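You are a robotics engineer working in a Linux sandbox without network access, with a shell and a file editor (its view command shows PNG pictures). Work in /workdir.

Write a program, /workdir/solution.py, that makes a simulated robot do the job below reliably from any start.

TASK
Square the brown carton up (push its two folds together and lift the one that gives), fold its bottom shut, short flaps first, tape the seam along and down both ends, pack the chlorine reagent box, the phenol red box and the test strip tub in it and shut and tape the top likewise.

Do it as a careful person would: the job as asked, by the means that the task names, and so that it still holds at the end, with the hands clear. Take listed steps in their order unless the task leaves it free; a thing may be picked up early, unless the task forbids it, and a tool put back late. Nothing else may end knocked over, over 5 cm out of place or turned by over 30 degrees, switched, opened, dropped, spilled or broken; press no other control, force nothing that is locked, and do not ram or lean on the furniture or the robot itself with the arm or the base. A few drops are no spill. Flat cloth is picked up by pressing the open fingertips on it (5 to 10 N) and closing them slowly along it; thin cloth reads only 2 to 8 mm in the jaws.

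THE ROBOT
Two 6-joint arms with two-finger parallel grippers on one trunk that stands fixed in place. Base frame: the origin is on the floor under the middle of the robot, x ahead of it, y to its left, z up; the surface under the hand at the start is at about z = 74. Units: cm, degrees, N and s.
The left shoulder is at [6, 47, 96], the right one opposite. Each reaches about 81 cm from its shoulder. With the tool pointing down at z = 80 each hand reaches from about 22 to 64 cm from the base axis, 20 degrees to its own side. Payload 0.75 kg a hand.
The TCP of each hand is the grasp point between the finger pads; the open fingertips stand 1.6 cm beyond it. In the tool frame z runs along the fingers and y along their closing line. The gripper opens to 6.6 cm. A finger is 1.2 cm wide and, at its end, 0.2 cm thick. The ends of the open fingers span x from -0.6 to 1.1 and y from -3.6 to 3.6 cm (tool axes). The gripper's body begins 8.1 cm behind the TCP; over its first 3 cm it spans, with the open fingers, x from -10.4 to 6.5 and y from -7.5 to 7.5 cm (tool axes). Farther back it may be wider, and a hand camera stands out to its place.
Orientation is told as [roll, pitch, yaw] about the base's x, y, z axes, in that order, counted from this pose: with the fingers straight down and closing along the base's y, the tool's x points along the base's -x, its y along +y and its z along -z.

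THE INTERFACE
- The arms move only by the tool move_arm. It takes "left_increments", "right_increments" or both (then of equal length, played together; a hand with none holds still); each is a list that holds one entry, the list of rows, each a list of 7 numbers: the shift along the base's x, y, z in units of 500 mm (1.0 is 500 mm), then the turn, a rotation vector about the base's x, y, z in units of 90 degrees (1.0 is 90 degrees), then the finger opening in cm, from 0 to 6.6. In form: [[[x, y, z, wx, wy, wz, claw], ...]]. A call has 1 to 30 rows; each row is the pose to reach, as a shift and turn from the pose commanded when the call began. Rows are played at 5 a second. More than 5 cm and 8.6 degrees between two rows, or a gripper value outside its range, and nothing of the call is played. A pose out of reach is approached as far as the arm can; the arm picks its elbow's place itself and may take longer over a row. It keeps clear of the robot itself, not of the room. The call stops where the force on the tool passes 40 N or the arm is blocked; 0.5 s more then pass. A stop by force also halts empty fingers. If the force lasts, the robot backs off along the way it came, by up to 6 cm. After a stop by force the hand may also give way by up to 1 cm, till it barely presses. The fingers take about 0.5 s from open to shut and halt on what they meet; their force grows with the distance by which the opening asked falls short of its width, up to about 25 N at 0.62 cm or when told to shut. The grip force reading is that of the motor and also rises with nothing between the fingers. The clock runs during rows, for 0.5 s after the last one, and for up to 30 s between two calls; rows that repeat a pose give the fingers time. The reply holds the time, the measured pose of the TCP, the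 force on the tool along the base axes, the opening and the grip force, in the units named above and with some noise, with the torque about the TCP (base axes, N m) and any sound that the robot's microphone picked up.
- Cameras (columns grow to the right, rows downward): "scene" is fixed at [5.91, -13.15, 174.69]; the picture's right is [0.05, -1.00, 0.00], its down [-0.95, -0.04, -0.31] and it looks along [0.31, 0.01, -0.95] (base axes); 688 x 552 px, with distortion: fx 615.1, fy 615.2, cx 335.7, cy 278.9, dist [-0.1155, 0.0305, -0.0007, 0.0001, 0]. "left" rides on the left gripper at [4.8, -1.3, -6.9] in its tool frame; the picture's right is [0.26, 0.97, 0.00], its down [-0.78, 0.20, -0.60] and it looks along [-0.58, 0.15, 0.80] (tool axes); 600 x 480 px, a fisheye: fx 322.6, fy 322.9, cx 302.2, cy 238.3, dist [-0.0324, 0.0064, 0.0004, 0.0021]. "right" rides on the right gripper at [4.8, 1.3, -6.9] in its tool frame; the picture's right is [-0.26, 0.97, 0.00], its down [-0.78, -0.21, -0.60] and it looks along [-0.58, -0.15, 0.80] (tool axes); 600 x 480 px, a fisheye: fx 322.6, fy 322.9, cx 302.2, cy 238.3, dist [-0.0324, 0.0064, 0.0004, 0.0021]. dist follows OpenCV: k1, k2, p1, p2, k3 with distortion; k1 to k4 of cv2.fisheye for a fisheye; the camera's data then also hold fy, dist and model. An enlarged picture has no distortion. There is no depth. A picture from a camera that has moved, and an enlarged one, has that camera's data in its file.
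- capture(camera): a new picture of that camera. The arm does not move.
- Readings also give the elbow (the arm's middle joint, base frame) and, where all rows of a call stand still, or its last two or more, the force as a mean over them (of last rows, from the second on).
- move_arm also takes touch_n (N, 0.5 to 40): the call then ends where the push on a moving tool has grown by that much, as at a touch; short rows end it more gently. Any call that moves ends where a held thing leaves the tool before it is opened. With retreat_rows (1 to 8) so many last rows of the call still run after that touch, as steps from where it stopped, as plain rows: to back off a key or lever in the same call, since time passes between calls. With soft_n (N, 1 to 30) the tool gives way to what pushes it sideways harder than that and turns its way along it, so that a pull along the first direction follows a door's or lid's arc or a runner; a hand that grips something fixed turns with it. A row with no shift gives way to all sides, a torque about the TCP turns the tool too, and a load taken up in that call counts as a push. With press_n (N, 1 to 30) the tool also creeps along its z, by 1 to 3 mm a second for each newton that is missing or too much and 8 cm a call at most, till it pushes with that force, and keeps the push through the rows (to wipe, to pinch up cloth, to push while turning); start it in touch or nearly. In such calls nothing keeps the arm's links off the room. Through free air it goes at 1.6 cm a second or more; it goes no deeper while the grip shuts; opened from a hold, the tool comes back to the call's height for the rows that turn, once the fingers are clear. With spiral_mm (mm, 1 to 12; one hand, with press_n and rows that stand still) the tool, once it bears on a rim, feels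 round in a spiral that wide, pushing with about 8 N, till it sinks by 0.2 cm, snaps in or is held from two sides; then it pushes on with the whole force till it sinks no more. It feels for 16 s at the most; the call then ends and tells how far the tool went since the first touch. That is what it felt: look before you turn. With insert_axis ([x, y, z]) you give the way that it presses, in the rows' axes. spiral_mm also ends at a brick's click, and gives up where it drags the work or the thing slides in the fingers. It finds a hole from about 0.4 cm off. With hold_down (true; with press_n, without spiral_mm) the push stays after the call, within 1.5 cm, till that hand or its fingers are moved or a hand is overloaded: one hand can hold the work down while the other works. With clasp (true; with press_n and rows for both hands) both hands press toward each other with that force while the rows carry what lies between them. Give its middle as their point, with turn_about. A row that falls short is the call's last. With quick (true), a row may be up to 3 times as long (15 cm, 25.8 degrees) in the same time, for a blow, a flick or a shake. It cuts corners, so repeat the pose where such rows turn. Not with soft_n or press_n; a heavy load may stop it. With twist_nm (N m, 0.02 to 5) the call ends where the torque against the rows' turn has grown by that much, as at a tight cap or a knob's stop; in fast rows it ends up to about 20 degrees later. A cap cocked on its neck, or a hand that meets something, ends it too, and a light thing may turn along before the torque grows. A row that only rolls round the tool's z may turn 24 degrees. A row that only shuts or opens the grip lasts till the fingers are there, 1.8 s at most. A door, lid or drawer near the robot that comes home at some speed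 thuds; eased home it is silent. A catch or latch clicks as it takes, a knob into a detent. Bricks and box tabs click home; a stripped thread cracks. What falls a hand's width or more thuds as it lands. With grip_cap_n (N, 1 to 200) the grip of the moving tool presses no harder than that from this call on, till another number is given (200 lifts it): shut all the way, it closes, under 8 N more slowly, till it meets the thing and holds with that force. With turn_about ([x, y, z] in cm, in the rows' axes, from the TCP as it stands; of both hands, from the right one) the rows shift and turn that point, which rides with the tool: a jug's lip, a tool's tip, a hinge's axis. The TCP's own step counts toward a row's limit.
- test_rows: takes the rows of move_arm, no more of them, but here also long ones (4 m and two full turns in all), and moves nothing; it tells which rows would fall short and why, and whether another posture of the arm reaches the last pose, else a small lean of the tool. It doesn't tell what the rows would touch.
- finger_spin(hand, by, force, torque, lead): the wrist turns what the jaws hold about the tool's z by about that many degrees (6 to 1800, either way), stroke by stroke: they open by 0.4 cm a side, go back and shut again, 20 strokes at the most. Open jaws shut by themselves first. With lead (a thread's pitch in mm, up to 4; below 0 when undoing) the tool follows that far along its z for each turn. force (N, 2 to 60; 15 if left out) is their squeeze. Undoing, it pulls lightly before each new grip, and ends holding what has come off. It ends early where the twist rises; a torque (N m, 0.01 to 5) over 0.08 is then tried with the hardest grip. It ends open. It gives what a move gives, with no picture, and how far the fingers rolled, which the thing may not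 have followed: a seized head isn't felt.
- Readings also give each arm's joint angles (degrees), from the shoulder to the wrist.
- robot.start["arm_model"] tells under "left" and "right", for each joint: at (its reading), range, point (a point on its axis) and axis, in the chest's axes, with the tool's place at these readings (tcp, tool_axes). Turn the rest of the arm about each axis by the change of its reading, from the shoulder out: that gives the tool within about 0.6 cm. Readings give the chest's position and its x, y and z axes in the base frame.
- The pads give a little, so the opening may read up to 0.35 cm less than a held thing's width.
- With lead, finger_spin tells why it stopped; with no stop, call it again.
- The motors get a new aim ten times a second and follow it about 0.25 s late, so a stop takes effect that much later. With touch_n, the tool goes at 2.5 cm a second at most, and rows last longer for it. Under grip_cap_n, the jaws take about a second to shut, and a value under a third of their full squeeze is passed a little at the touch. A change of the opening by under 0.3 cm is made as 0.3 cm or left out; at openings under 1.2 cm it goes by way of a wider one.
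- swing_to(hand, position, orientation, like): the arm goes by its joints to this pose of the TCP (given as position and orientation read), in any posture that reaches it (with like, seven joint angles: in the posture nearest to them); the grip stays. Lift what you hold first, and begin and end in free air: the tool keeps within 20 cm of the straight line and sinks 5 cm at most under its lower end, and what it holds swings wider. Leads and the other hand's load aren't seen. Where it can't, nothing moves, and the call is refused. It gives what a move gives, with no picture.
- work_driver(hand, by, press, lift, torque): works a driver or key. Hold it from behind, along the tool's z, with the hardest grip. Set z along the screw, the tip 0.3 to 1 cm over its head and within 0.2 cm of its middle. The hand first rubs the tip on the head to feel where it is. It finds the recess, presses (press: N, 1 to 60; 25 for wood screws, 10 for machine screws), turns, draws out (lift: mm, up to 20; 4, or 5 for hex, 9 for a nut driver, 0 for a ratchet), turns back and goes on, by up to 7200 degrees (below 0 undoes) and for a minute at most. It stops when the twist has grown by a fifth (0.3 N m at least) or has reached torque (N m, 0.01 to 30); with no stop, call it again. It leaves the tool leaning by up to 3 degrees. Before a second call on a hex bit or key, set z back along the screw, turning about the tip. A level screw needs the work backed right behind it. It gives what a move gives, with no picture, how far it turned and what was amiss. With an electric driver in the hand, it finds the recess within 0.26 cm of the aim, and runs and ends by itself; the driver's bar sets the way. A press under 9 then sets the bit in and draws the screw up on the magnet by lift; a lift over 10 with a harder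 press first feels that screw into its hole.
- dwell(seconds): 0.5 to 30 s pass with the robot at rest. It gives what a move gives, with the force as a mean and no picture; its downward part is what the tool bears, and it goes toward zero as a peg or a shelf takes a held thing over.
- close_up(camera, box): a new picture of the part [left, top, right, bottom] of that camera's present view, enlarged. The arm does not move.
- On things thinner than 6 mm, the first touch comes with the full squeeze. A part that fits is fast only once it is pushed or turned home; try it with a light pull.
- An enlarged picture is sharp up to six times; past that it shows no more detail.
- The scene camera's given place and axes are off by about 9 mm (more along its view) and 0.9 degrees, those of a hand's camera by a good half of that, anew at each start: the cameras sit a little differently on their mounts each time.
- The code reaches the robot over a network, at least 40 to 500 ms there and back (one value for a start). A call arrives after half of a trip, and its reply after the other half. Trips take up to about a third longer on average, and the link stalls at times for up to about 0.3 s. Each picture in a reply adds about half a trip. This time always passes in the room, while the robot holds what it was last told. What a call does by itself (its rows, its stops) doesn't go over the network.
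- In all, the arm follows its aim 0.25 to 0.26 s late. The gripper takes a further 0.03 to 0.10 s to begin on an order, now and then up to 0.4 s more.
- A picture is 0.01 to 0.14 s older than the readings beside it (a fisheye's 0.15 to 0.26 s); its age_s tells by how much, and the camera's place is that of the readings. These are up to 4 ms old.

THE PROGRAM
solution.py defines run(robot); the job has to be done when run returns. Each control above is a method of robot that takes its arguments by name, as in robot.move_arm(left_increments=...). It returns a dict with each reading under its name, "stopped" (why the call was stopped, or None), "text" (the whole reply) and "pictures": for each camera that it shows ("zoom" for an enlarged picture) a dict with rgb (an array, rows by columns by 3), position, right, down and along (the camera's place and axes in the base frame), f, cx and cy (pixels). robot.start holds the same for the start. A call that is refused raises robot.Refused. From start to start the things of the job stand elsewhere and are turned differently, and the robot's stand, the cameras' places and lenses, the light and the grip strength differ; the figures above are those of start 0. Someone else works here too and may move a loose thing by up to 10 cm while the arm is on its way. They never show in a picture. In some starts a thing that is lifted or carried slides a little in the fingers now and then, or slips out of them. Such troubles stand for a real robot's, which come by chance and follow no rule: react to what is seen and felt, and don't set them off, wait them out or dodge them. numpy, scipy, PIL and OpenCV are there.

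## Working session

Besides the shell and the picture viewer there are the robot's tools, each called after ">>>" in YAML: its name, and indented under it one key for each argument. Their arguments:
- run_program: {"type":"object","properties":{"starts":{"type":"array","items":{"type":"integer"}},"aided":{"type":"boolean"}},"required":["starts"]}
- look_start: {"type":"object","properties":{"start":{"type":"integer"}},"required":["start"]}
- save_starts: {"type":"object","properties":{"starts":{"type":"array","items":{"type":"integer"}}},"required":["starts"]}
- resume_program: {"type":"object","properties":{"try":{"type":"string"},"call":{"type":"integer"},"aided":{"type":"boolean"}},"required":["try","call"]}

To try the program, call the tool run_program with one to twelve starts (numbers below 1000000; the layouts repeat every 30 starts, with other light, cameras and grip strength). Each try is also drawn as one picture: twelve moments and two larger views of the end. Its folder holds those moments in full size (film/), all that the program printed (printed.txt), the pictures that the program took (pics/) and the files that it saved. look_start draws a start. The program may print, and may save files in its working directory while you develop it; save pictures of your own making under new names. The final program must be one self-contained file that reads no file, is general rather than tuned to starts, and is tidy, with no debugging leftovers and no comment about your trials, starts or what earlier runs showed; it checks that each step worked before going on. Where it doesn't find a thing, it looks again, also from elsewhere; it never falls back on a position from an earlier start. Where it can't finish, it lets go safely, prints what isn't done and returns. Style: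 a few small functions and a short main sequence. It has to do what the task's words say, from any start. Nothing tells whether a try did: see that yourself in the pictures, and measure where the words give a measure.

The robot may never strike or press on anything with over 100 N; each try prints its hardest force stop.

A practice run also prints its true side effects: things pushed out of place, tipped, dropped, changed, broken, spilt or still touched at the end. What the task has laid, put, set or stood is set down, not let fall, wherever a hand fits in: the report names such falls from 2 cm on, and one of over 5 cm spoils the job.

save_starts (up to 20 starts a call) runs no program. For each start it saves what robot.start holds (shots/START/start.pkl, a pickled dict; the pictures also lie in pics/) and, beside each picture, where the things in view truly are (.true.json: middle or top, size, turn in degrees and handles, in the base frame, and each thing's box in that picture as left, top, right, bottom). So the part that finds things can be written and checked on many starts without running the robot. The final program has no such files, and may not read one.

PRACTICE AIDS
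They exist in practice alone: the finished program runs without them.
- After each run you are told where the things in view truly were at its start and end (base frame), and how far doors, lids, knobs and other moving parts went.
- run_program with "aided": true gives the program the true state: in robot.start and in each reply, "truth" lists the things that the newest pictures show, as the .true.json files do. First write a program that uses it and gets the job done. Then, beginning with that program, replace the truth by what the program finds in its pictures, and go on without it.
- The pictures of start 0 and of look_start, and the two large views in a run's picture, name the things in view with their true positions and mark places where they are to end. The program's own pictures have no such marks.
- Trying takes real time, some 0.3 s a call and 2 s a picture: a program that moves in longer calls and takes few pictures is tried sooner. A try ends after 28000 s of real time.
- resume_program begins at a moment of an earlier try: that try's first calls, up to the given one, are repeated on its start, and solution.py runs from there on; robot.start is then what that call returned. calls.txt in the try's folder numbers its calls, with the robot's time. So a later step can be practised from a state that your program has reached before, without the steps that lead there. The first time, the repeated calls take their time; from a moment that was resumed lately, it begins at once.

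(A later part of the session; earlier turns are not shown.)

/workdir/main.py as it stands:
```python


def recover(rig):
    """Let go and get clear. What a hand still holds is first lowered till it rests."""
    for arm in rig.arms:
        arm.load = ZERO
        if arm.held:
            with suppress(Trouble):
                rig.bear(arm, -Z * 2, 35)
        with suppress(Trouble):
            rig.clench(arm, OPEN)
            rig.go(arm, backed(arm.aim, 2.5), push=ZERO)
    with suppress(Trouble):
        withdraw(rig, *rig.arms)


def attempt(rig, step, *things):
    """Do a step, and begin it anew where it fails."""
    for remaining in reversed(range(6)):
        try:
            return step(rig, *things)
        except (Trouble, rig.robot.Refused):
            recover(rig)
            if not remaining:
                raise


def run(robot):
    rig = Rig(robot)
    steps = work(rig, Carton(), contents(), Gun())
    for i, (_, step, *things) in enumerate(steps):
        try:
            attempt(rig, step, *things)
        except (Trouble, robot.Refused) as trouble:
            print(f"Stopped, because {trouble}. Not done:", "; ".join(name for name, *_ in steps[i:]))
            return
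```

```bash
cd /workdir && wc -l core.py see.py job.py main.py final_A.py && ls runs | tail -20 && diff <(cat old3/core.py old3/see.py old3/job.py old3/main.py) final_A.py && echo same
```

```text
   338 core.py
   400 see.py
   835 job.py
    36 main.py
  1530 final_A.py
  3139 total
137_start139
137_start154
137_start51
138_start1000
138_start1001
138_start1002
138_start1003
138_start1004
138_start1005
138_start1006
138_start1007
138_start1008
138_start1009
139_start1005
140_start1
140_start16
140_start20
140_start22
140_start29
140_start5
same
```

```bash
cd /workdir && cat core.py
```

```text
"""Square a carton up, shut and tape its bottom, pack three things, shut and tape its top.

Lengths are in cm, angles in degrees and forces in N. A pose is (position, axes) in the base frame.
"""
import re
from collections import namedtuple
from contextlib import contextmanager, suppress
from itertools import chain, islice, product, takewhile

import cv2
import numpy as np
from scipy.spatial.transform import Rotation

X, Y, Z = np.eye(3)
ZERO = np.zeros(3)
DOWN = np.diag([-1.0, 1.0, -1.0])
TABLE = 74.0
OPEN = 6.6


class Trouble(Exception):
    """A step did not work."""


# ---------------------------------------------------------------- geometry

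def vec(*parts):
    return np.array(parts, float)


def norm(v):
    return np.linalg.norm(v, axis=-1)


def unit(v):
    return np.asarray(v, float) / norm(v)


def cos(angle):
    return np.cos(np.radians(angle))


def sin(angle):
    return np.sin(np.radians(angle))


def wrap(angle, period=360):
    return (angle + period / 2) % period - period / 2


def heading(v):
    return np.degrees(np.arctan2(v[1], v[0]))


def turn(vector):
    return cv2.Rodrigues(np.radians(vector))[0]


def rot(axis, angle):
    return turn(axis * angle)


def rotvec(R):
    return Rotation.from_matrix(R).as_rotvec(degrees=True)


def point(pose, local):
    return pose[0] + np.asarray(local) @ pose[1].T


def within(pose, local, axes):
    """A pose that is given in the frame of another, in the base frame."""
    return point(pose, local), pose[1] @ axes


def raised(pose, height):
    return pose[0] + Z * height, pose[1]


def backed(pose, distance):
    return point(pose, -Z * distance), pose[1]


def on_table(x, y, yaw):
    return vec(x, y, TABLE), rot(Z, yaw)


def between(a, b, share):
    """The pose that lies this share of the way from a to b."""
    return a[0] + (b[0] - a[0]) * share, turn(rotvec(b[1] @ a[1].T) * share) @ a[1]


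def gap(a, b):
    """The distance and the angle between two poses."""
    return norm(b[0] - a[0]), norm(rotvec(b[1] @ a[1].T))


# ---------------------------------------------------------------- arms

UPPER, FORE, HAND, CRANK = 30.58, 30.0, 19.97, 11.24
JOINT_RANGE = np.array([[-170, 170], [-100, 67], [26, 170], [-170, 170], [10, 122], [-170, 170]])
STIFFNESS = vec(90, 300, 235, 70, 180, 13)  # N m a radian
FLANGE = np.array([[0.0, 0, 1], [0, 1, 0], [-1, 0, 0]])


class Arm:
    """One arm: its kinematics, its readings and the lag of its soft joints. Its poses are those of its tip."""

    def __init__(self, name, reply):
        self.name = name
        self.side = 1 if name == "left" else -1
        self.shoulder = vec(6, 47 * self.side, 96)
        self.errors = np.zeros(15)  # the camera's place and axes, the joints' zeros, the shoulder's place
        self.whites = []  # the table's colour in its camera's pictures
        self.grip, self.held = OPEN, None
        self.tip, self.push = ZERO, ZERO  # the point of the tool that does the work, and the force it is to exert
        self.load_at, self.load = ZERO, ZERO  # the same for a weight that is carried
        self.read(reply)
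        self.rebase()

    def read(self, reply):
        R = Rotation.from_euler("xyz", reply[self.name + "_orientation"], degrees=True).as_matrix() @ DOWN
        self.q = self.inverse(vec(*reply[self.name + "_position"]), R)
        self.width = reply[self.name + "_grip_width"]

    def rebase(self):
        """Take the measured pose as the one wanted."""
        self.joints = self.turning_point = self.q
        self.lagging, self.trim, self.push = vec(0, -0.7, -0.1, 0, 0, 0), np.zeros(6), ZERO
        self.command = self.forward(self.q - self.lag(self.q))

    def forward(self, q):
        R = rot(Z, -self.side * q[0]) @ rot(Y, q[1])
        wrist = self.shoulder + R @ vec(sin(CRANK), 0, cos(CRANK)) * UPPER
        R = R @ rot(Y, q[2] - 90)
        wrist = wrist + R[:, 0] * FORE
        R = R @ rot(X, -self.side * q[3]) @ rot(Y, q[4]) @ rot(X, -self.side * q[5]) @ FLANGE
        return wrist + R[:, 2] * HAND, R

    def inverse(self, p, R):
        """The joints for a pose of the TCP, with the elbow up and the wrist bent forward."""
        d = p - R[:, 2] * HAND - self.shoulder
        reach, span = norm(d[:2]), norm(d)
        bend = np.arccos(np.clip((UPPER ** 2 + span ** 2 - FORE ** 2) / (2 * UPPER * span), -1, 1))
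        upper = heading((reach, d[2])) + np.degrees(bend)
        fore = heading((reach - UPPER * cos(upper), d[2] - UPPER * sin(upper)))
        wrist = (rot(Z, heading(d)) @ rot(Y, -fore)).T @ R @ FLANGE.T
        a, b, c = Rotation.from_matrix(wrist).as_euler("XYX", degrees=True)
        s = -self.side
        return vec(s * heading(d), 90 - CRANK - upper, CRANK + upper - fore, s * a, b, s * c)

    def pose_at(self, q, tip=ZERO):
        """Where this point of the tool truly is at these readings."""
        p, R = self.forward(q + self.errors[6:12])
        return p + self.errors[12:] + R @ tip, R

    def solve(self, pose):
        return self.inverse(point(pose, -self.tip) - self.errors[12:], pose[1]) - self.errors[6:12]

    def reaches(self, *poses):
        return all(((q > JOINT_RANGE[:, 0]) & (q < JOINT_RANGE[:, 1])).all() for q in map(self.solve, poses))

    @property
    def pose(self):
        return self.pose_at(self.q, self.tip)

    @property
    def aim(self):
        return self.pose_at(self.joints, self.tip)

    @property
    def error(self):
        return self.pose[0] - self.aim[0]

    def lag(self, q):
        """How far the joints rest from their command, through gravity and friction."""
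        elbow = cos(q[1] + q[2] - 90)
        shoulder = elbow + 1.58 * sin(q[1] + CRANK)
        sag = vec(0, 0.53 * shoulder, 0.38 * elbow, 0, 0, 0)
        friction = vec(0.12, 0.39 * shoulder + 0.09, 0.36 * elbow + 0.1, 0.14, 0.14, 0.14)
        return sag + friction * self.lagging

    def give(self, q, force, at):
        """How far the command must lead the joints for this point of the tool to exert a force."""
        if not force.any():
            return 0
        points = np.array([self.pose_at(q + step, at)[0] for step in np.eye(7, 6, -1) * 0.1])
        return np.degrees((points[1:] - points[0]) @ force / 100 / np.radians(0.1) / STIFFNESS)

    def lead(self, q):
        """Set the command that brings the joints to these readings, coming from the last ones."""
        moved = np.abs(q - self.turning_point) > 0.06
        self.lagging = np.where(moved, np.sign(self.turning_point - q), self.lagging)
        self.turning_point = np.where(moved, q, self.turning_point)
        self.trim = self.trim * np.exp(-np.abs(q - self.joints) / 15)
        self.joints = q
        strain = self.give(q, self.push, self.tip) + self.give(q, self.load, self.load_at)
        self.command = self.forward(q - self.lag(q) + self.trim + strain)

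    def correct(self):
        """Make the next command take up what the joints still lack."""
        lack = self.joints - self.q
        off = np.abs(lack) > 0.08
        same_way = np.sign(lack) == -self.lagging
        self.trim = np.clip(self.trim + np.where(off, np.where(same_way, lack, 0.4 * lack), 0), -2, 2)
        self.lagging = np.where(off, -np.sign(lack), self.lagging)

    def resync(self):
        """After a long move in free air, put what is amiss down to the reckoning of the command."""
        (p, R), (wanted, axes) = self.forward(self.q), self.forward(self.joints)
        self.command = self.command[0] + p - wanted, R @ axes.T @ self.command[1]


class Rig:
    """The robot: both arms and their cameras."""

    def __init__(self, robot):
        self.robot = robot
        self.left, self.right = self.arms = Arm("left", robot.start), Arm("right", robot.start)
        self.sounds = []

    @property
    def free(self):
        return [arm for arm in self.arms if not arm.load.any()]

    def take(self, reply):
        for line in reply["text"].splitlines():
            self.sounds += re.findall("rip|snap", line) if line.startswith("heard") else []
        stop = reply["stopped"] or ""
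        hindrance = "" if "left the tool" in stop else stop
        if "hand out of reach" in reply["text"]:
            hindrance = "a pose is out of reach"
        for arm in self.arms:
            arm.read(reply)
            if arm.held and (arm.width < 1.5 or f"({arm.name} hand): the held thing left" in stop):
                hindrance, arm.held.fallen = f"the {arm.held.name} has slipped from the hand", True
                arm.held, arm.load = None, ZERO
        if hindrance:
            for arm in self.arms:
                arm.rebase()
            raise Trouble(hindrance)

    def send(self, arms, commands, **options):
        """Go on from the first of these commands through the others. Card that slides off a finger is no hindrance."""
        steps = commands[:1]
        for command in commands[1:]:
            legs = list(zip(steps[-1], command))
            parts = int(np.max([gap(*leg) for leg in legs] / vec(4.7, 8.2))) + 1
            steps += [[between(*leg, (k + 1) / parts) for leg in legs] for k in range(parts)]
        while steps[1:]:
            call = {}
            for arm, ((p, R), *poses) in zip(arms, zip(*steps[:31])):
                rows = [[*(to - p) / 50, *rotvec(axes @ R.T) / 90, arm.grip] for to, axes in poses]
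                call[arm.name + "_increments"] = [np.array(rows).tolist()]
            reply = self.robot.move_arm(**call, **options)
            self.take(reply)
            if reply["stopped"]:
                row = re.search(r"row (\d+)", reply["stopped"])
                rest = steps[int(row[1]) if row else len(rows):]
                return self.send(arms, [[arm.forward(arm.q) for arm in arms], *rest], **options)
            steps = steps[30:]

    def play(self, tracks, hold=0, push=None, **options):
        """Play rows of joint readings for one or both arms, while their pushes change evenly."""
        n = max(len(rows) for rows in tracks.values())
        pushes = {arm: np.linspace(arm.push, (push or {}).get(arm, arm.push), n + 1)[1:] for arm in tracks}
        commands = [[arm.command for arm in tracks]]
        for i in range(n):
            for arm, rows in tracks.items():
                arm.push = pushes[arm][i]
                arm.lead(rows[i])
            commands.append([arm.command for arm in tracks])
        self.send(list(tracks), commands + commands[-1:] * hold, **options)

    def move(self, routes, speed=3.0, push=None, **options):
        """Lead the tips together, straight from pose to pose of their routes, by so many cm a row."""
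        change = max([norm(force - arm.push) for arm, force in (push or {}).items()], default=0)
        stations = list(zip(*([arm.aim, *route] for arm, route in routes.items())))
        tracks = {arm: [] for arm in routes}
        for starts, ends in zip(stations, stations[1:]):
            distance, angle = np.max([gap(a, b) for a, b in zip(starts, ends)], axis=0)
            n = int(np.ceil(max(0.5, distance / speed, angle / min(6, 4 * speed), change / 2.5 / len(stations[1:]))))
            for arm, a, b in zip(routes, starts, ends):
                tracks[arm] += [arm.solve(between(a, b, (i + 1) / n)) for i in range(n)]
        self.play(tracks, push=push, **options)

    def go(self, arm, *route, push=None, **options):
        self.move({arm: route or [arm.aim]}, push=None if push is None else {arm: push}, **options)

    def both(self, pose, stations, **options):
        """Move both arms through the poses that pose(arm, *station) gives."""
        self.move({arm: [pose(arm, *station) for station in stations] for arm in self.arms}, **options)

    def shift(self, arm, *steps, **options):
        self.go(arm, *[(arm.aim[0] + step, arm.aim[1]) for step in np.cumsum(steps, axis=0)], **options)

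    def swing(self, goals, speed=4.0, hold=1):
        """Take the arms to these poses by turning their joints evenly."""
        ways = {arm: np.linspace(arm.joints, arm.solve(goal), 11) for arm, goal in goals.items()}
        steps = [gap(arm.forward(a), arm.forward(b)) for arm, way in ways.items() for a, b in zip(way, way[1:])]
        n = int(np.ceil(10 * max(0.05, np.max(steps / vec(speed, 1.8 * speed)))))
        self.play({arm: np.linspace(way[0], way[-1], n + 1)[1:] for arm, way in ways.items()}, hold)

    def settle(self, *arms):
        """In free air, bring the measured poses to the wanted ones."""
        for _ in range(3):
            off = [arm for arm in arms if norm(arm.error) > 0.12]
            if not off:
                return
            for arm in off:
                arm.correct()
            self.move({arm: [arm.aim] for arm in off}, hold=1)

    def bear(self, arm, force, most):
        """Advance the tip along a force till it exerts it."""
        way, start = unit(force), arm.aim[0]
        while (arm.aim[0] - start) @ way < most:
            before = arm.pose[0]
            self.shift(arm, way * max(arm.error @ way + 0.35, 0.15), push=force, hold=2)
            lack = -arm.error @ way
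            if lack > (0.25 if (arm.pose[0] - before) @ way < 0.1 else 0.7):
                return self.shift(arm, -way * lack)
        raise Trouble(f"the {arm.name} hand met nothing")

    def clench(self, arm, opening, force=200):
        arm.grip, arm.held = opening, None if opening else arm.held
        self.go(arm, hold=5, grip_cap_n=force)

    def wait(self, seconds):
        self.take(self.robot.dwell(seconds=seconds))

    def listen(self):
        """What the tape was heard to do since the last time: it rips off the roll, and snaps where a strip ends."""
        sounds, self.sounds = self.sounds, []
        return sounds

    def look(self, *arms):
        return [View(self.robot.capture(camera=arm.name)["pictures"][arm.name], arm) for arm in arms]
```

```bash
cd /workdir && cat see.py
```

```text
# ---------------------------------------------------------------- pictures

CARD, MAGENTA, ORANGE, TEAL, BLUE = (37, 0.075), (-12, 0.06), (33, 0.07), (185, 0.09), (-144, 0.09)  # hue, strength
CORNERS = np.array(list(product((0, 1), repeat=3)), float)
EDGES = np.array([[i, j] for i in range(8) for j in range(i) if np.abs(CORNERS[i] - CORNERS[j]).sum() == 1])
GRID = np.stack(np.meshgrid(np.arange(14, 72, 0.5), np.arange(-85, 50, 0.5), TABLE), -1)[:, :, 0]
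MOST_BENT = 100  # no fold of the carton rests at a greater angle
SLIVER = 3.5  # stripes of a silhouette that are narrower than so many pixels do not show

# shape(x) gives a thing's blocks for x = (x, y, yaw, ...); the last `blanks` of them hide its tints from above.
Model = namedtuple("Model", "shape tints blanks")


def sample(image, pixels):
    """The image's values at an array of pixels (rows x columns x 2)."""
    pixels = pixels.astype(np.float32)
    return cv2.remap(image, pixels[..., 0], pixels[..., 1], cv2.INTER_LINEAR, borderMode=cv2.BORDER_CONSTANT)


def edge_points(blocks):
    ends = blocks[:, EDGES]
    return ends[:, :, :1] + (ends[:, :, 1:] - ends[:, :, :1]) * np.linspace(0, 1, 13)[:, None]


def silhouette(model, pixels, size):
    mask = np.zeros(size, np.uint8)
    for i, one in enumerate(pixels):
        tinted, from_above = i < len(pixels) - model.blanks, np.linalg.det(one[[1, 4], -1] - one[[1, 4], 0]) > 0
        if tinted or from_above:
            hull = cv2.convexHull((np.clip(one.reshape(-1, 2), -3000, 3000) * 16).astype(np.int32))
            cv2.fillConvexPoly(mask, hull, 255 * tinted, shift=4)
    return mask


class View:
    """A picture of a hand's camera, and where that sat."""

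    def __init__(self, picture, arm):
        self.lens, self.arm, self.q = picture, arm, arm.q
        p, R = arm.forward(self.q)
        self.at = R.T @ (picture["position"] - p)
        self.axes = R.T @ np.column_stack([picture["right"], picture["down"], picture["along"]])
        self.colours = self.balanced(cv2.GaussianBlur(picture["rgb"].astype(np.float32), (0, 0), 0.8))
        self.chroma = self.colours / (self.colours.sum(-1, keepdims=True) + 0.2) @ np.column_stack(
            [unit([2, -1, -1]), unit([0, 1, -1])]).astype(np.float32)
        dark = (self.colours.max(-1) < np.clip(0.5 - 3 * norm(self.chroma), 0.21, 0.33)).astype(np.uint8)
        self.hidden = cv2.dilate(cv2.erode(dark, np.ones((9, 9))), np.ones((15, 15))) > 0
        self.scores = {}

    @property
    def pose(self):
        errors = self.arm.errors
        return within(self.arm.pose_at(self.q), self.at + errors[:3], turn(errors[3:6]) @ self.axes)

    def project(self, points):
        (p, R), lens, k = self.pose, self.lens, self.lens["dist"]
        x, y, z = np.moveaxis((points - p) @ R, -1, 0)
        r = np.hypot(x, y) + 1e-9
        t = np.minimum(np.arctan2(r, z), 1.5)
        t = t * (1 + k[0] * t ** 2 + k[1] * t ** 4 + k[2] * t ** 6 + k[3] * t ** 8)
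        return np.stack([lens["f"] * x / r * t + lens["cx"], lens["fy"] * y / r * t + lens["cy"]], -1)

    def shows(self, pixels):
        return ((pixels >= 3) & (pixels < vec(*self.lens["rgb"].shape[1::-1]) - 4)).all(-1)

    def balanced(self, rgb):
        """Colours as shares of those of the bare table."""
        pixels = self.project(GRID[40:226, 14:88])
        seen = sample(rgb, pixels)[self.shows(pixels)]
        if len(seen) < 20:
            seen = rgb.reshape(-1, 3)
        self.arm.whites.append(np.median(seen[seen.min(1) >= 0.6 * np.percentile(seen.min(1), 90)], axis=0))
        return rgb / np.median(self.arm.whites[:15], axis=0).astype(np.float32)

    def score(self, tints):
        """Above 0 where the picture has one of these tints, and not a number on the dark robot."""
        if tints not in self.scores:
            parts = [(self.chroma @ vec(cos(hue), sin(hue)) - strength, self.chroma @ vec(-sin(hue), cos(hue)))
                     for hue, strength in tints]
            score = np.max([along - 2 * np.maximum(np.abs(across) - 0.03, 0) for along, across in parts], axis=0)
            score = cv2.morphologyEx(score.astype(np.float32), cv2.MORPH_CLOSE, np.ones((3, 3)))
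            self.scores[tints] = np.where(self.hidden, np.nan, score).astype(np.float32)
        return self.scores[tints]

    def ignore(self, thing):
        """Treat the part of the picture that a thing takes up as hidden."""
        mask = silhouette(thing.model, self.project(edge_points(thing.model.shape(thing.x))), self.hidden.shape)
        self.hidden, self.scores = self.hidden | (cv2.dilate(mask, np.ones((13, 13))) > 0), {}

    def agreement(self, model, points):
        """The tinted area in a silhouette, less the rest of it and what is tinted around it, in square cm."""
        pixels = self.project(points)
        scale = self.lens["f"] / norm(points.mean((0, 1, 2)) - self.pose[0])
        margin = int(scale) + 1
        low = np.maximum(pixels.min((0, 1, 2)).astype(int) - margin, 0)
        high = np.maximum(pixels.max((0, 1, 2)).astype(int) + margin, 0)
        tinted = np.sign(self.score(model.tints)[low[1]:high[1], low[0]:high[0]])
        if not tinted.size:
            return 0
        mask = silhouette(model, pixels - low, tinted.shape)
        around = cv2.dilate(mask, np.ones((2 * margin, 2 * margin))) > mask
        return (np.nansum(tinted[mask > 0]) - np.sum(tinted[around] > 0)) / scale ** 2

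    def match(self, model, points, reach):
        """Of the outline's points: index, normal, way along it to the tint's border, and weight."""
        pixels = self.project(points)
        mask, along = silhouette(model, pixels, self.hidden.shape), np.gradient(pixels, axis=2)
        along[:, :, [0, -1]] = 0
        along, pixels = along.reshape(-1, 2), pixels.reshape(-1, 2)
        normals = along[:, ::-1] * (1, -1) / (norm(along)[:, None] + 1e-9)
        slack = np.hypot(0.7, 30 / norm(points - self.pose[0]).reshape(-1, 1))  # pixels a step: more from near
        sides, wide = (sample(mask, pixels[:, None] + way[:, None] * vec(-1, 1)[:, None]) / 255 @ (1, -1)
                       for way in (normals * 1.5, normals * slack * SLIVER))
        normals *= np.sign(sides)[:, None]
        steps = np.arange(-reach - 2.5, reach + 3)
        lines = pixels[:, None] + (normals * slack)[:, None] * steps[:, None]
        profile = np.where(self.shows(lines), sample(self.score(model.tints), lines), np.nan)
        seen = (sides * wide > 0.75) & np.isfinite(profile[:, reach + 1:reach + 5]).all(1)
        profile, steps = np.clip(profile[seen], -0.12, 0.15), steps[2:-3] + 0.5
        drop = np.nan_to_num(profile[:, :-3] - profile[:, 3:])
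        before, here, after = drop[:, :-2], drop[:, 1:-1], drop[:, 2:]
        border = (here > np.maximum(before, after)) & (here > 0.04) & (profile[:, :-5] > 0)
        ways = np.where(border, steps + (after - before) / np.maximum(4 * here - 2 * (before + after), 1e-6), 1e3)
        way = ways[np.arange(len(ways)), (border * here / (1 + (steps / reach) ** 2)).argmax(1)]
        return np.flatnonzero(seen), (normals / slack)[seen], way, np.minimum(norm(along / slack)[seen] / 5, 1)


def fit(views, model, guess, spread, reaches=(12, 8, 5, 3, 3)):
    """The x near the guess whose outline suits the views best, and the share of it that they bear out."""
    x = np.array(guess, float)
    if not views:
        return x, 0
    for reach in reaches:
        points = edge_points(model.shape(x))
        matches = [view.match(model, points, reach) for view in views]

        def outline(x):
            points = edge_points(model.shape(x)).reshape(-1, 3)
            return np.concatenate([(view.project(points[index]) * normals).sum(1)
                                   for view, (index, normals, *_) in zip(views, matches)])

        here = outline(x)
        slopes = np.column_stack([(outline(x + step) - here) * 100 for step in np.diag(spread) / 100])
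        ways, worth = (np.concatenate([match[k] for match in matches]) for k in (2, 3))
        step = np.zeros(len(x))
        for _ in range(6):
            weighted = slopes.T * worth / (1 + ((slopes @ step - ways) / (reach / 3)) ** 2) ** 2 / reach ** 2 * 4
            step = np.linalg.solve(weighted @ slopes + np.eye(len(x)), weighted @ ways - (x - guess) / spread)
        x = x + step * spread
    return x, worth @ (np.abs(ways) < 2.5) / (worth.sum() + 5)


def climb(views, model, x, steps):
    """Go by ever finer steps to the best agreement. Gives it and its x."""
    def agreement(x):
        points = edge_points(model.shape(x))[:, :, ::4]
        return sum(view.agreement(model, points) for view in views)

    best, moves = agreement(x), np.diag(steps)
    for scale in (1, 0.5, 0.25):
        for _ in range(10):
            last = best
            for move in np.vstack([moves, -moves]) * scale:
                value = agreement(x + move)
                if value > best and ((x + move)[3:] < MOST_BENT).all():
                    x, best = x + move, value
            if best == last:
                break
    return best, x


def patches(view, tints, height, area):
    """The middles of the tinted patches at this height over the table that have about this area."""
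    pixels = view.project(GRID + Z * height)
    tinted = (sample(view.score(tints), pixels) > 0) & view.shows(pixels)
    _, _, stats, middles = cv2.connectedComponentsWithStats(tinted.astype(np.uint8))
    sizes = stats[1:, cv2.CC_STAT_AREA] / 4 / area
    return [GRID[0, 0, :2] + middles[1 + i] / 2 for i in np.argsort(np.abs(np.log(sizes)))[:6] if 0.25 < sizes[i] < 5]


# ---------------------------------------------------------------- shapes

LENGTH, WIDTH, FLAP, CARD_THICKNESS = 22.35, 15.35, 7.5, 0.35  # of the carton, between the middles of its walls


def block(origin, a, b, c):
    """The corners of a block, from one of them and its three edges."""
    return origin + CORNERS @ np.array([a, b, c])


def box(low, high):
    return block(vec(*low), *np.diag(vec(*high) - low))


def drum(x, y, radius, low, high):
    """An upright cylinder, as blocks that cross."""
    bar = box((-radius, -radius * 0.2, low), (radius, radius * 0.2, high))
    return [point((vec(x, y, 0), rot(Z, angle)), bar) for angle in np.arange(0, 180, 22.5)]


def rigid(blocks, *tints, blanks=0):
    return Model(lambda x: point(on_table(*x[:3]), blocks), tints, blanks)


def lying_shape(x):
    """The carton on its front wall, its bottom towards -x and its end walls raised by the angle x[3]."""
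    rise = vec(0, -cos(x[3]), abs(sin(x[3]))) * 15.17
    left, right = vec(0, 11.13, 0.175), vec(0, -10.95 - rise[2] / 75, 0.175)
    lift, blocks = Z * CARD_THICKNESS * cos(x[3]), []
    for start, way, hinge in ((left, right - left, 5.1), (left + lift, rise, 4.75),
                              (left + lift + rise, right - left, 5.1), (right, rise, 4.75)):
        across, inset = np.cross(unit(way), X) * CARD_THICKNESS, unit(way) * 0.4
        blocks.append(block(start - across / 2 - X * 5.05, X * 10.1, way, across))
        blocks += [block(start - across / 2 + end * hinge + inset, end * (FLAP + 0.05), way - 2 * inset, across)
                   for end in (X, -X)]
    return point(on_table(*x[:3]), blocks)


def standing(hinge):
    """The carton upright, its seam along y; x[3:] are the angles of its corners, short flaps and long flaps."""
    def shape(x):
        blocks = [box((-7.75, -11.25, hinge - 10.1), (7.75, 11.25, hinge)), box((-7.8, -10.7, 0), (7.8, 10.7, hinge)),
                  box((-7.2, -11.3, 0.4), (7.2, 11.3, hinge))]
        for out, angle in zip((Y, -Y, X, -X), x[4:]):
            short, along = abs(out[1]), np.cross(Z, out)
            half, span = (LENGTH / 2, WIDTH / 2 - 0.4) if short else (WIDTH / 2, LENGTH / 2 - 0.4)
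            way, across = Z * cos(angle) - out * sin(angle), (out * cos(angle) + Z * sin(angle)) * CARD_THICKNESS
            start = out * half + Z * (hinge - 0.4 * short) - along * span - across / 2
            blocks.append(block(start, way * FLAP, along * 2 * span, across))
        return point(on_table(*x[:3]), blocks @ np.array([(sin(x[3]), -cos(x[3]), 0), Y, Z]))
    return Model(shape, (CARD,), 0)


def packet(length, width, height):
    """A box about its middle, and the white part of its top."""
    corner = vec(length, width, height) / 2
    return [box(-corner, corner), box(corner * (-1, -1, 1), corner * (1, 0.16, 1))]


HUB, ROLLER, ROLL_RADIUS = vec(3.97, 0.9, 2.9), vec(13.75, -4.65, 3), 5.45  # of the tape gun, in its frame
HANDLE = box((-14.7, -2.75, 1.45), (-1.95, -0.75, 4.25))
GUN_PARTS = [HANDLE, *drum(*HUB[:2], ROLL_RADIUS, 0.55, 5.35), *drum(*ROLLER[:2], 1.3, 0.9, 5.8),
             block(vec(7.9, 4.5, 0.55), vec(6.8, -8.3, 0), X * 0.1, Z * 4.8)]


def on_roll(x, tipped=0):
    """The gun's pose where it stands on its roll with its nose raised by the angle x[3], tipped towards its plate."""
    rim, axes = within(on_table(*x[:3]), -Y * 2.4, rot(X, tipped)), rot(Y, -x[3]) @ rot(X, -90)
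    return within(rim, vec(0, 2.4, ROLL_RADIUS) - axes @ HUB, axes)


class Thing:
    """Something on the table: x is where it was last seen, and spread how far off that may be."""

    proof, doubt = 0.48, 0.8  # the share of its outline that the pictures must bear out, and that ends the search
    bounds = (14, -85), (72, 50)  # of the part of the table where it may be

    def __init__(self, name, *angles):
        self.name, self.x, self.spread = name, vec(0, 0, 0, *angles), vec(1.5, 1.5, 8, *[12] * len(angles))

    def appears(self, model, middle, area, yaws):
        """Give its model, the middle and the area of its tinted patch, and the turns from which to seek it."""
        self.model, self.middle, self.area, self.yaws = model, vec(*middle), area, yaws

    @property
    def pose(self):
        return on_table(*self.x[:3])

    def at(self, local, axes):
        return within(self.pose, local, axes)

    def clears(self, place, room):
        """Whether it keeps out of the rectangle that reaches so far to either side of a place."""
        outline = self.model.shape(self.x)[..., :2].reshape(-1, 2)
        return ((outline.min(0) > place + room) | (outline.max(0) < place - room)).any()

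    def may_be_at(self, place):
        return (np.clip(place, *self.bounds) == place).all()

    def stayed(self, views):
        x, support = fit(views, self.model, self.x, np.r_[self.spread[:3], np.ones(len(self.x) - 3)])
        return support > 0.35 and norm(x[:2] - self.x[:2]) < 1.4

    def guesses(self, views, steps):
        """The poses all over the table that agree best with the views, the best first."""
        places = [place for view in views for place in patches(view, self.model.tints[:1], self.middle[2], self.area)]
        places = [place for i, place in enumerate(places)
                  if self.may_be_at(place) and all(norm(place - other) > 2 for other in places[:i])]
        starts = [vec(*(place - (rot(Z, yaw) @ self.middle)[:2]), yaw, *self.x[3:])
                  for place, yaw in product(places, self.x[2] + vec(*self.yaws))]
        peaks = [climb(views, self.model, x, steps) for x in [self.x, *starts]]
        return [x for _, x in sorted(peaks, key=lambda peak: -peak[0])[:3]]

    def seek(self, views):
        """The best fit all over the table."""
        fits = [fit(views, self.model, guess, self.spread) for guess in self.guesses(views, self.spread)]
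        return max(fits, key=lambda result: result[1])

    def find(self, views, afresh=False):
        """Look for it where it was, then all over the table. Gives how far it has moved."""
        x, support = fit(views, self.model, self.x, self.spread)
        if afresh or support < self.doubt:
            rival, better = self.seek(views)
            if better > support + (0 if afresh else 0.1):
                x, support = rival, better
        if support < self.proof or not self.may_be_at(x[:2]):
            raise Trouble(f"the {self.name} is not to be seen")
        moved, self.x = norm(x[:2] - self.x[:2]), x
        return moved


class Carton(Thing):
    """The carton. While it lies, it has no hinge height."""

    def __init__(self):
        super().__init__("carton", 2)
        self.appears(Model(lying_shape, (CARD,), 0), (0, -7.5, 1), 900, (-30, 0, 30))
        self.hinge, self.taped, self.passes, self.filled_before = None, False, 0, {}

    def stands(self, x, y, yaw, hinge):
        """Take it to stand here, with the hinges of its upright flaps at this height over the table."""
        super().__init__("carton", 88, 0, 0, 0, 0)
        self.appears(standing(hinge), (0, 0, hinge), 700, (-30, 0, 30))
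        self.x[:3], self.hinge, self.taped, self.passes = (x, y, yaw), hinge, False, 0

    def facing(self, local, axes):
        """A pose from the middle of its hinges' plane, with y towards its left wall."""
        return within(raised(on_table(*self.x[:2], wrap(self.x[2], 90)), self.hinge), local, axes)


class Loose(Thing):
    """Something that is carried. Once it has fallen, it may lie rolled about its length by any of its rolls."""

    fallen = False

    def make_out(self, views, afresh=False):
        """Find it, whichever way up it lies."""
        def support(roll):
            self.lie(roll)
            return self.seek(views)[1]

        if self.fallen:
            self.lie(max(self.rolls, key=support))
        self.find(views, afresh)


class Item(Loose):
    """Something to pack. Without a length it is round."""

    proof, doubt, bounds, squeeze = 0.42, 0.6, ((18, -32), (64, 50)), 10

    def __init__(self, name, tint, width, height, length=None):
        super().__init__(name)
        self.tint, self.section, self.length, self.boxy = tint, (width, height), length or width, bool(length)
        self.blocks = packet(length, width, height) if length else drum(0, 0, width / 2, -height / 2, height / 2)
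        self.rolls = (0, 90, 180, 270) if length else (0, 90)
        self.lie(0)

    def lie(self, roll):
        self.width, self.height = self.section[::-1] if roll % 180 else self.section
        self.round, self.nape = not (self.boxy or roll), min(self.height, 4)  # it is held at its nape for packing
        model = rigid(point((Z * self.height / 2, rot(X, roll)), self.blocks), self.tint, blanks=int(self.boxy))
        if self.boxy and not roll:
            self.appears(model, (0, 0.5, self.height - 0.5), 0.6 * self.length * self.width, range(0, 360, 30))
        else:
            self.appears(model, (0, 0, self.height / 2), 28, [0] if self.round else range(0, 360, 30))

    def stowed(self):
        return min(norm(self.x[:2] - slot) for slot in SLOTS) < 2 and (self.round or abs(wrap(self.x[2], 180)) < 15)


def contents():
    return [Item("chlorine reagent box", MAGENTA, 4.8, 3.4, 9.5), Item("phenol red box", ORANGE, 4.4, 3.0, 7.5),
            Item("test strip tub", TEAL, 4.85, 4.5)]


class Gun(Loose):
    """The tape gun, its nose towards x. It lies on its plate; after a fall it may stand on its roll."""

    bounds, squeeze, rolls = ((14, -85), (72, 15)), 200, (0, -90)
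    home = None  # the pose that it has to be brought back to

    def __init__(self):
        super().__init__("tape gun", 20)
        self.lie(0)

    def lie(self, roll):
        self.standing, self.width = bool(roll), 3 if roll else 2.2
        if self.standing:
            model = Model(lambda x: point(on_roll(x), GUN_PARTS), (BLUE, ORANGE), 0)
            self.appears(model, (-12, 0, 4.5), 40, range(0, 360, 20))
        else:
            model = rigid([HANDLE, *drum(*HUB[:2], 3.5, 5.35, 5.45)], BLUE)
            self.appears(model, (*HUB[:2], 5.4), 40, range(0, 360, 10) if self.fallen else range(-60, 61, 10))

    @property
    def pose(self):
        return on_roll(self.x) if self.standing else super().pose
```

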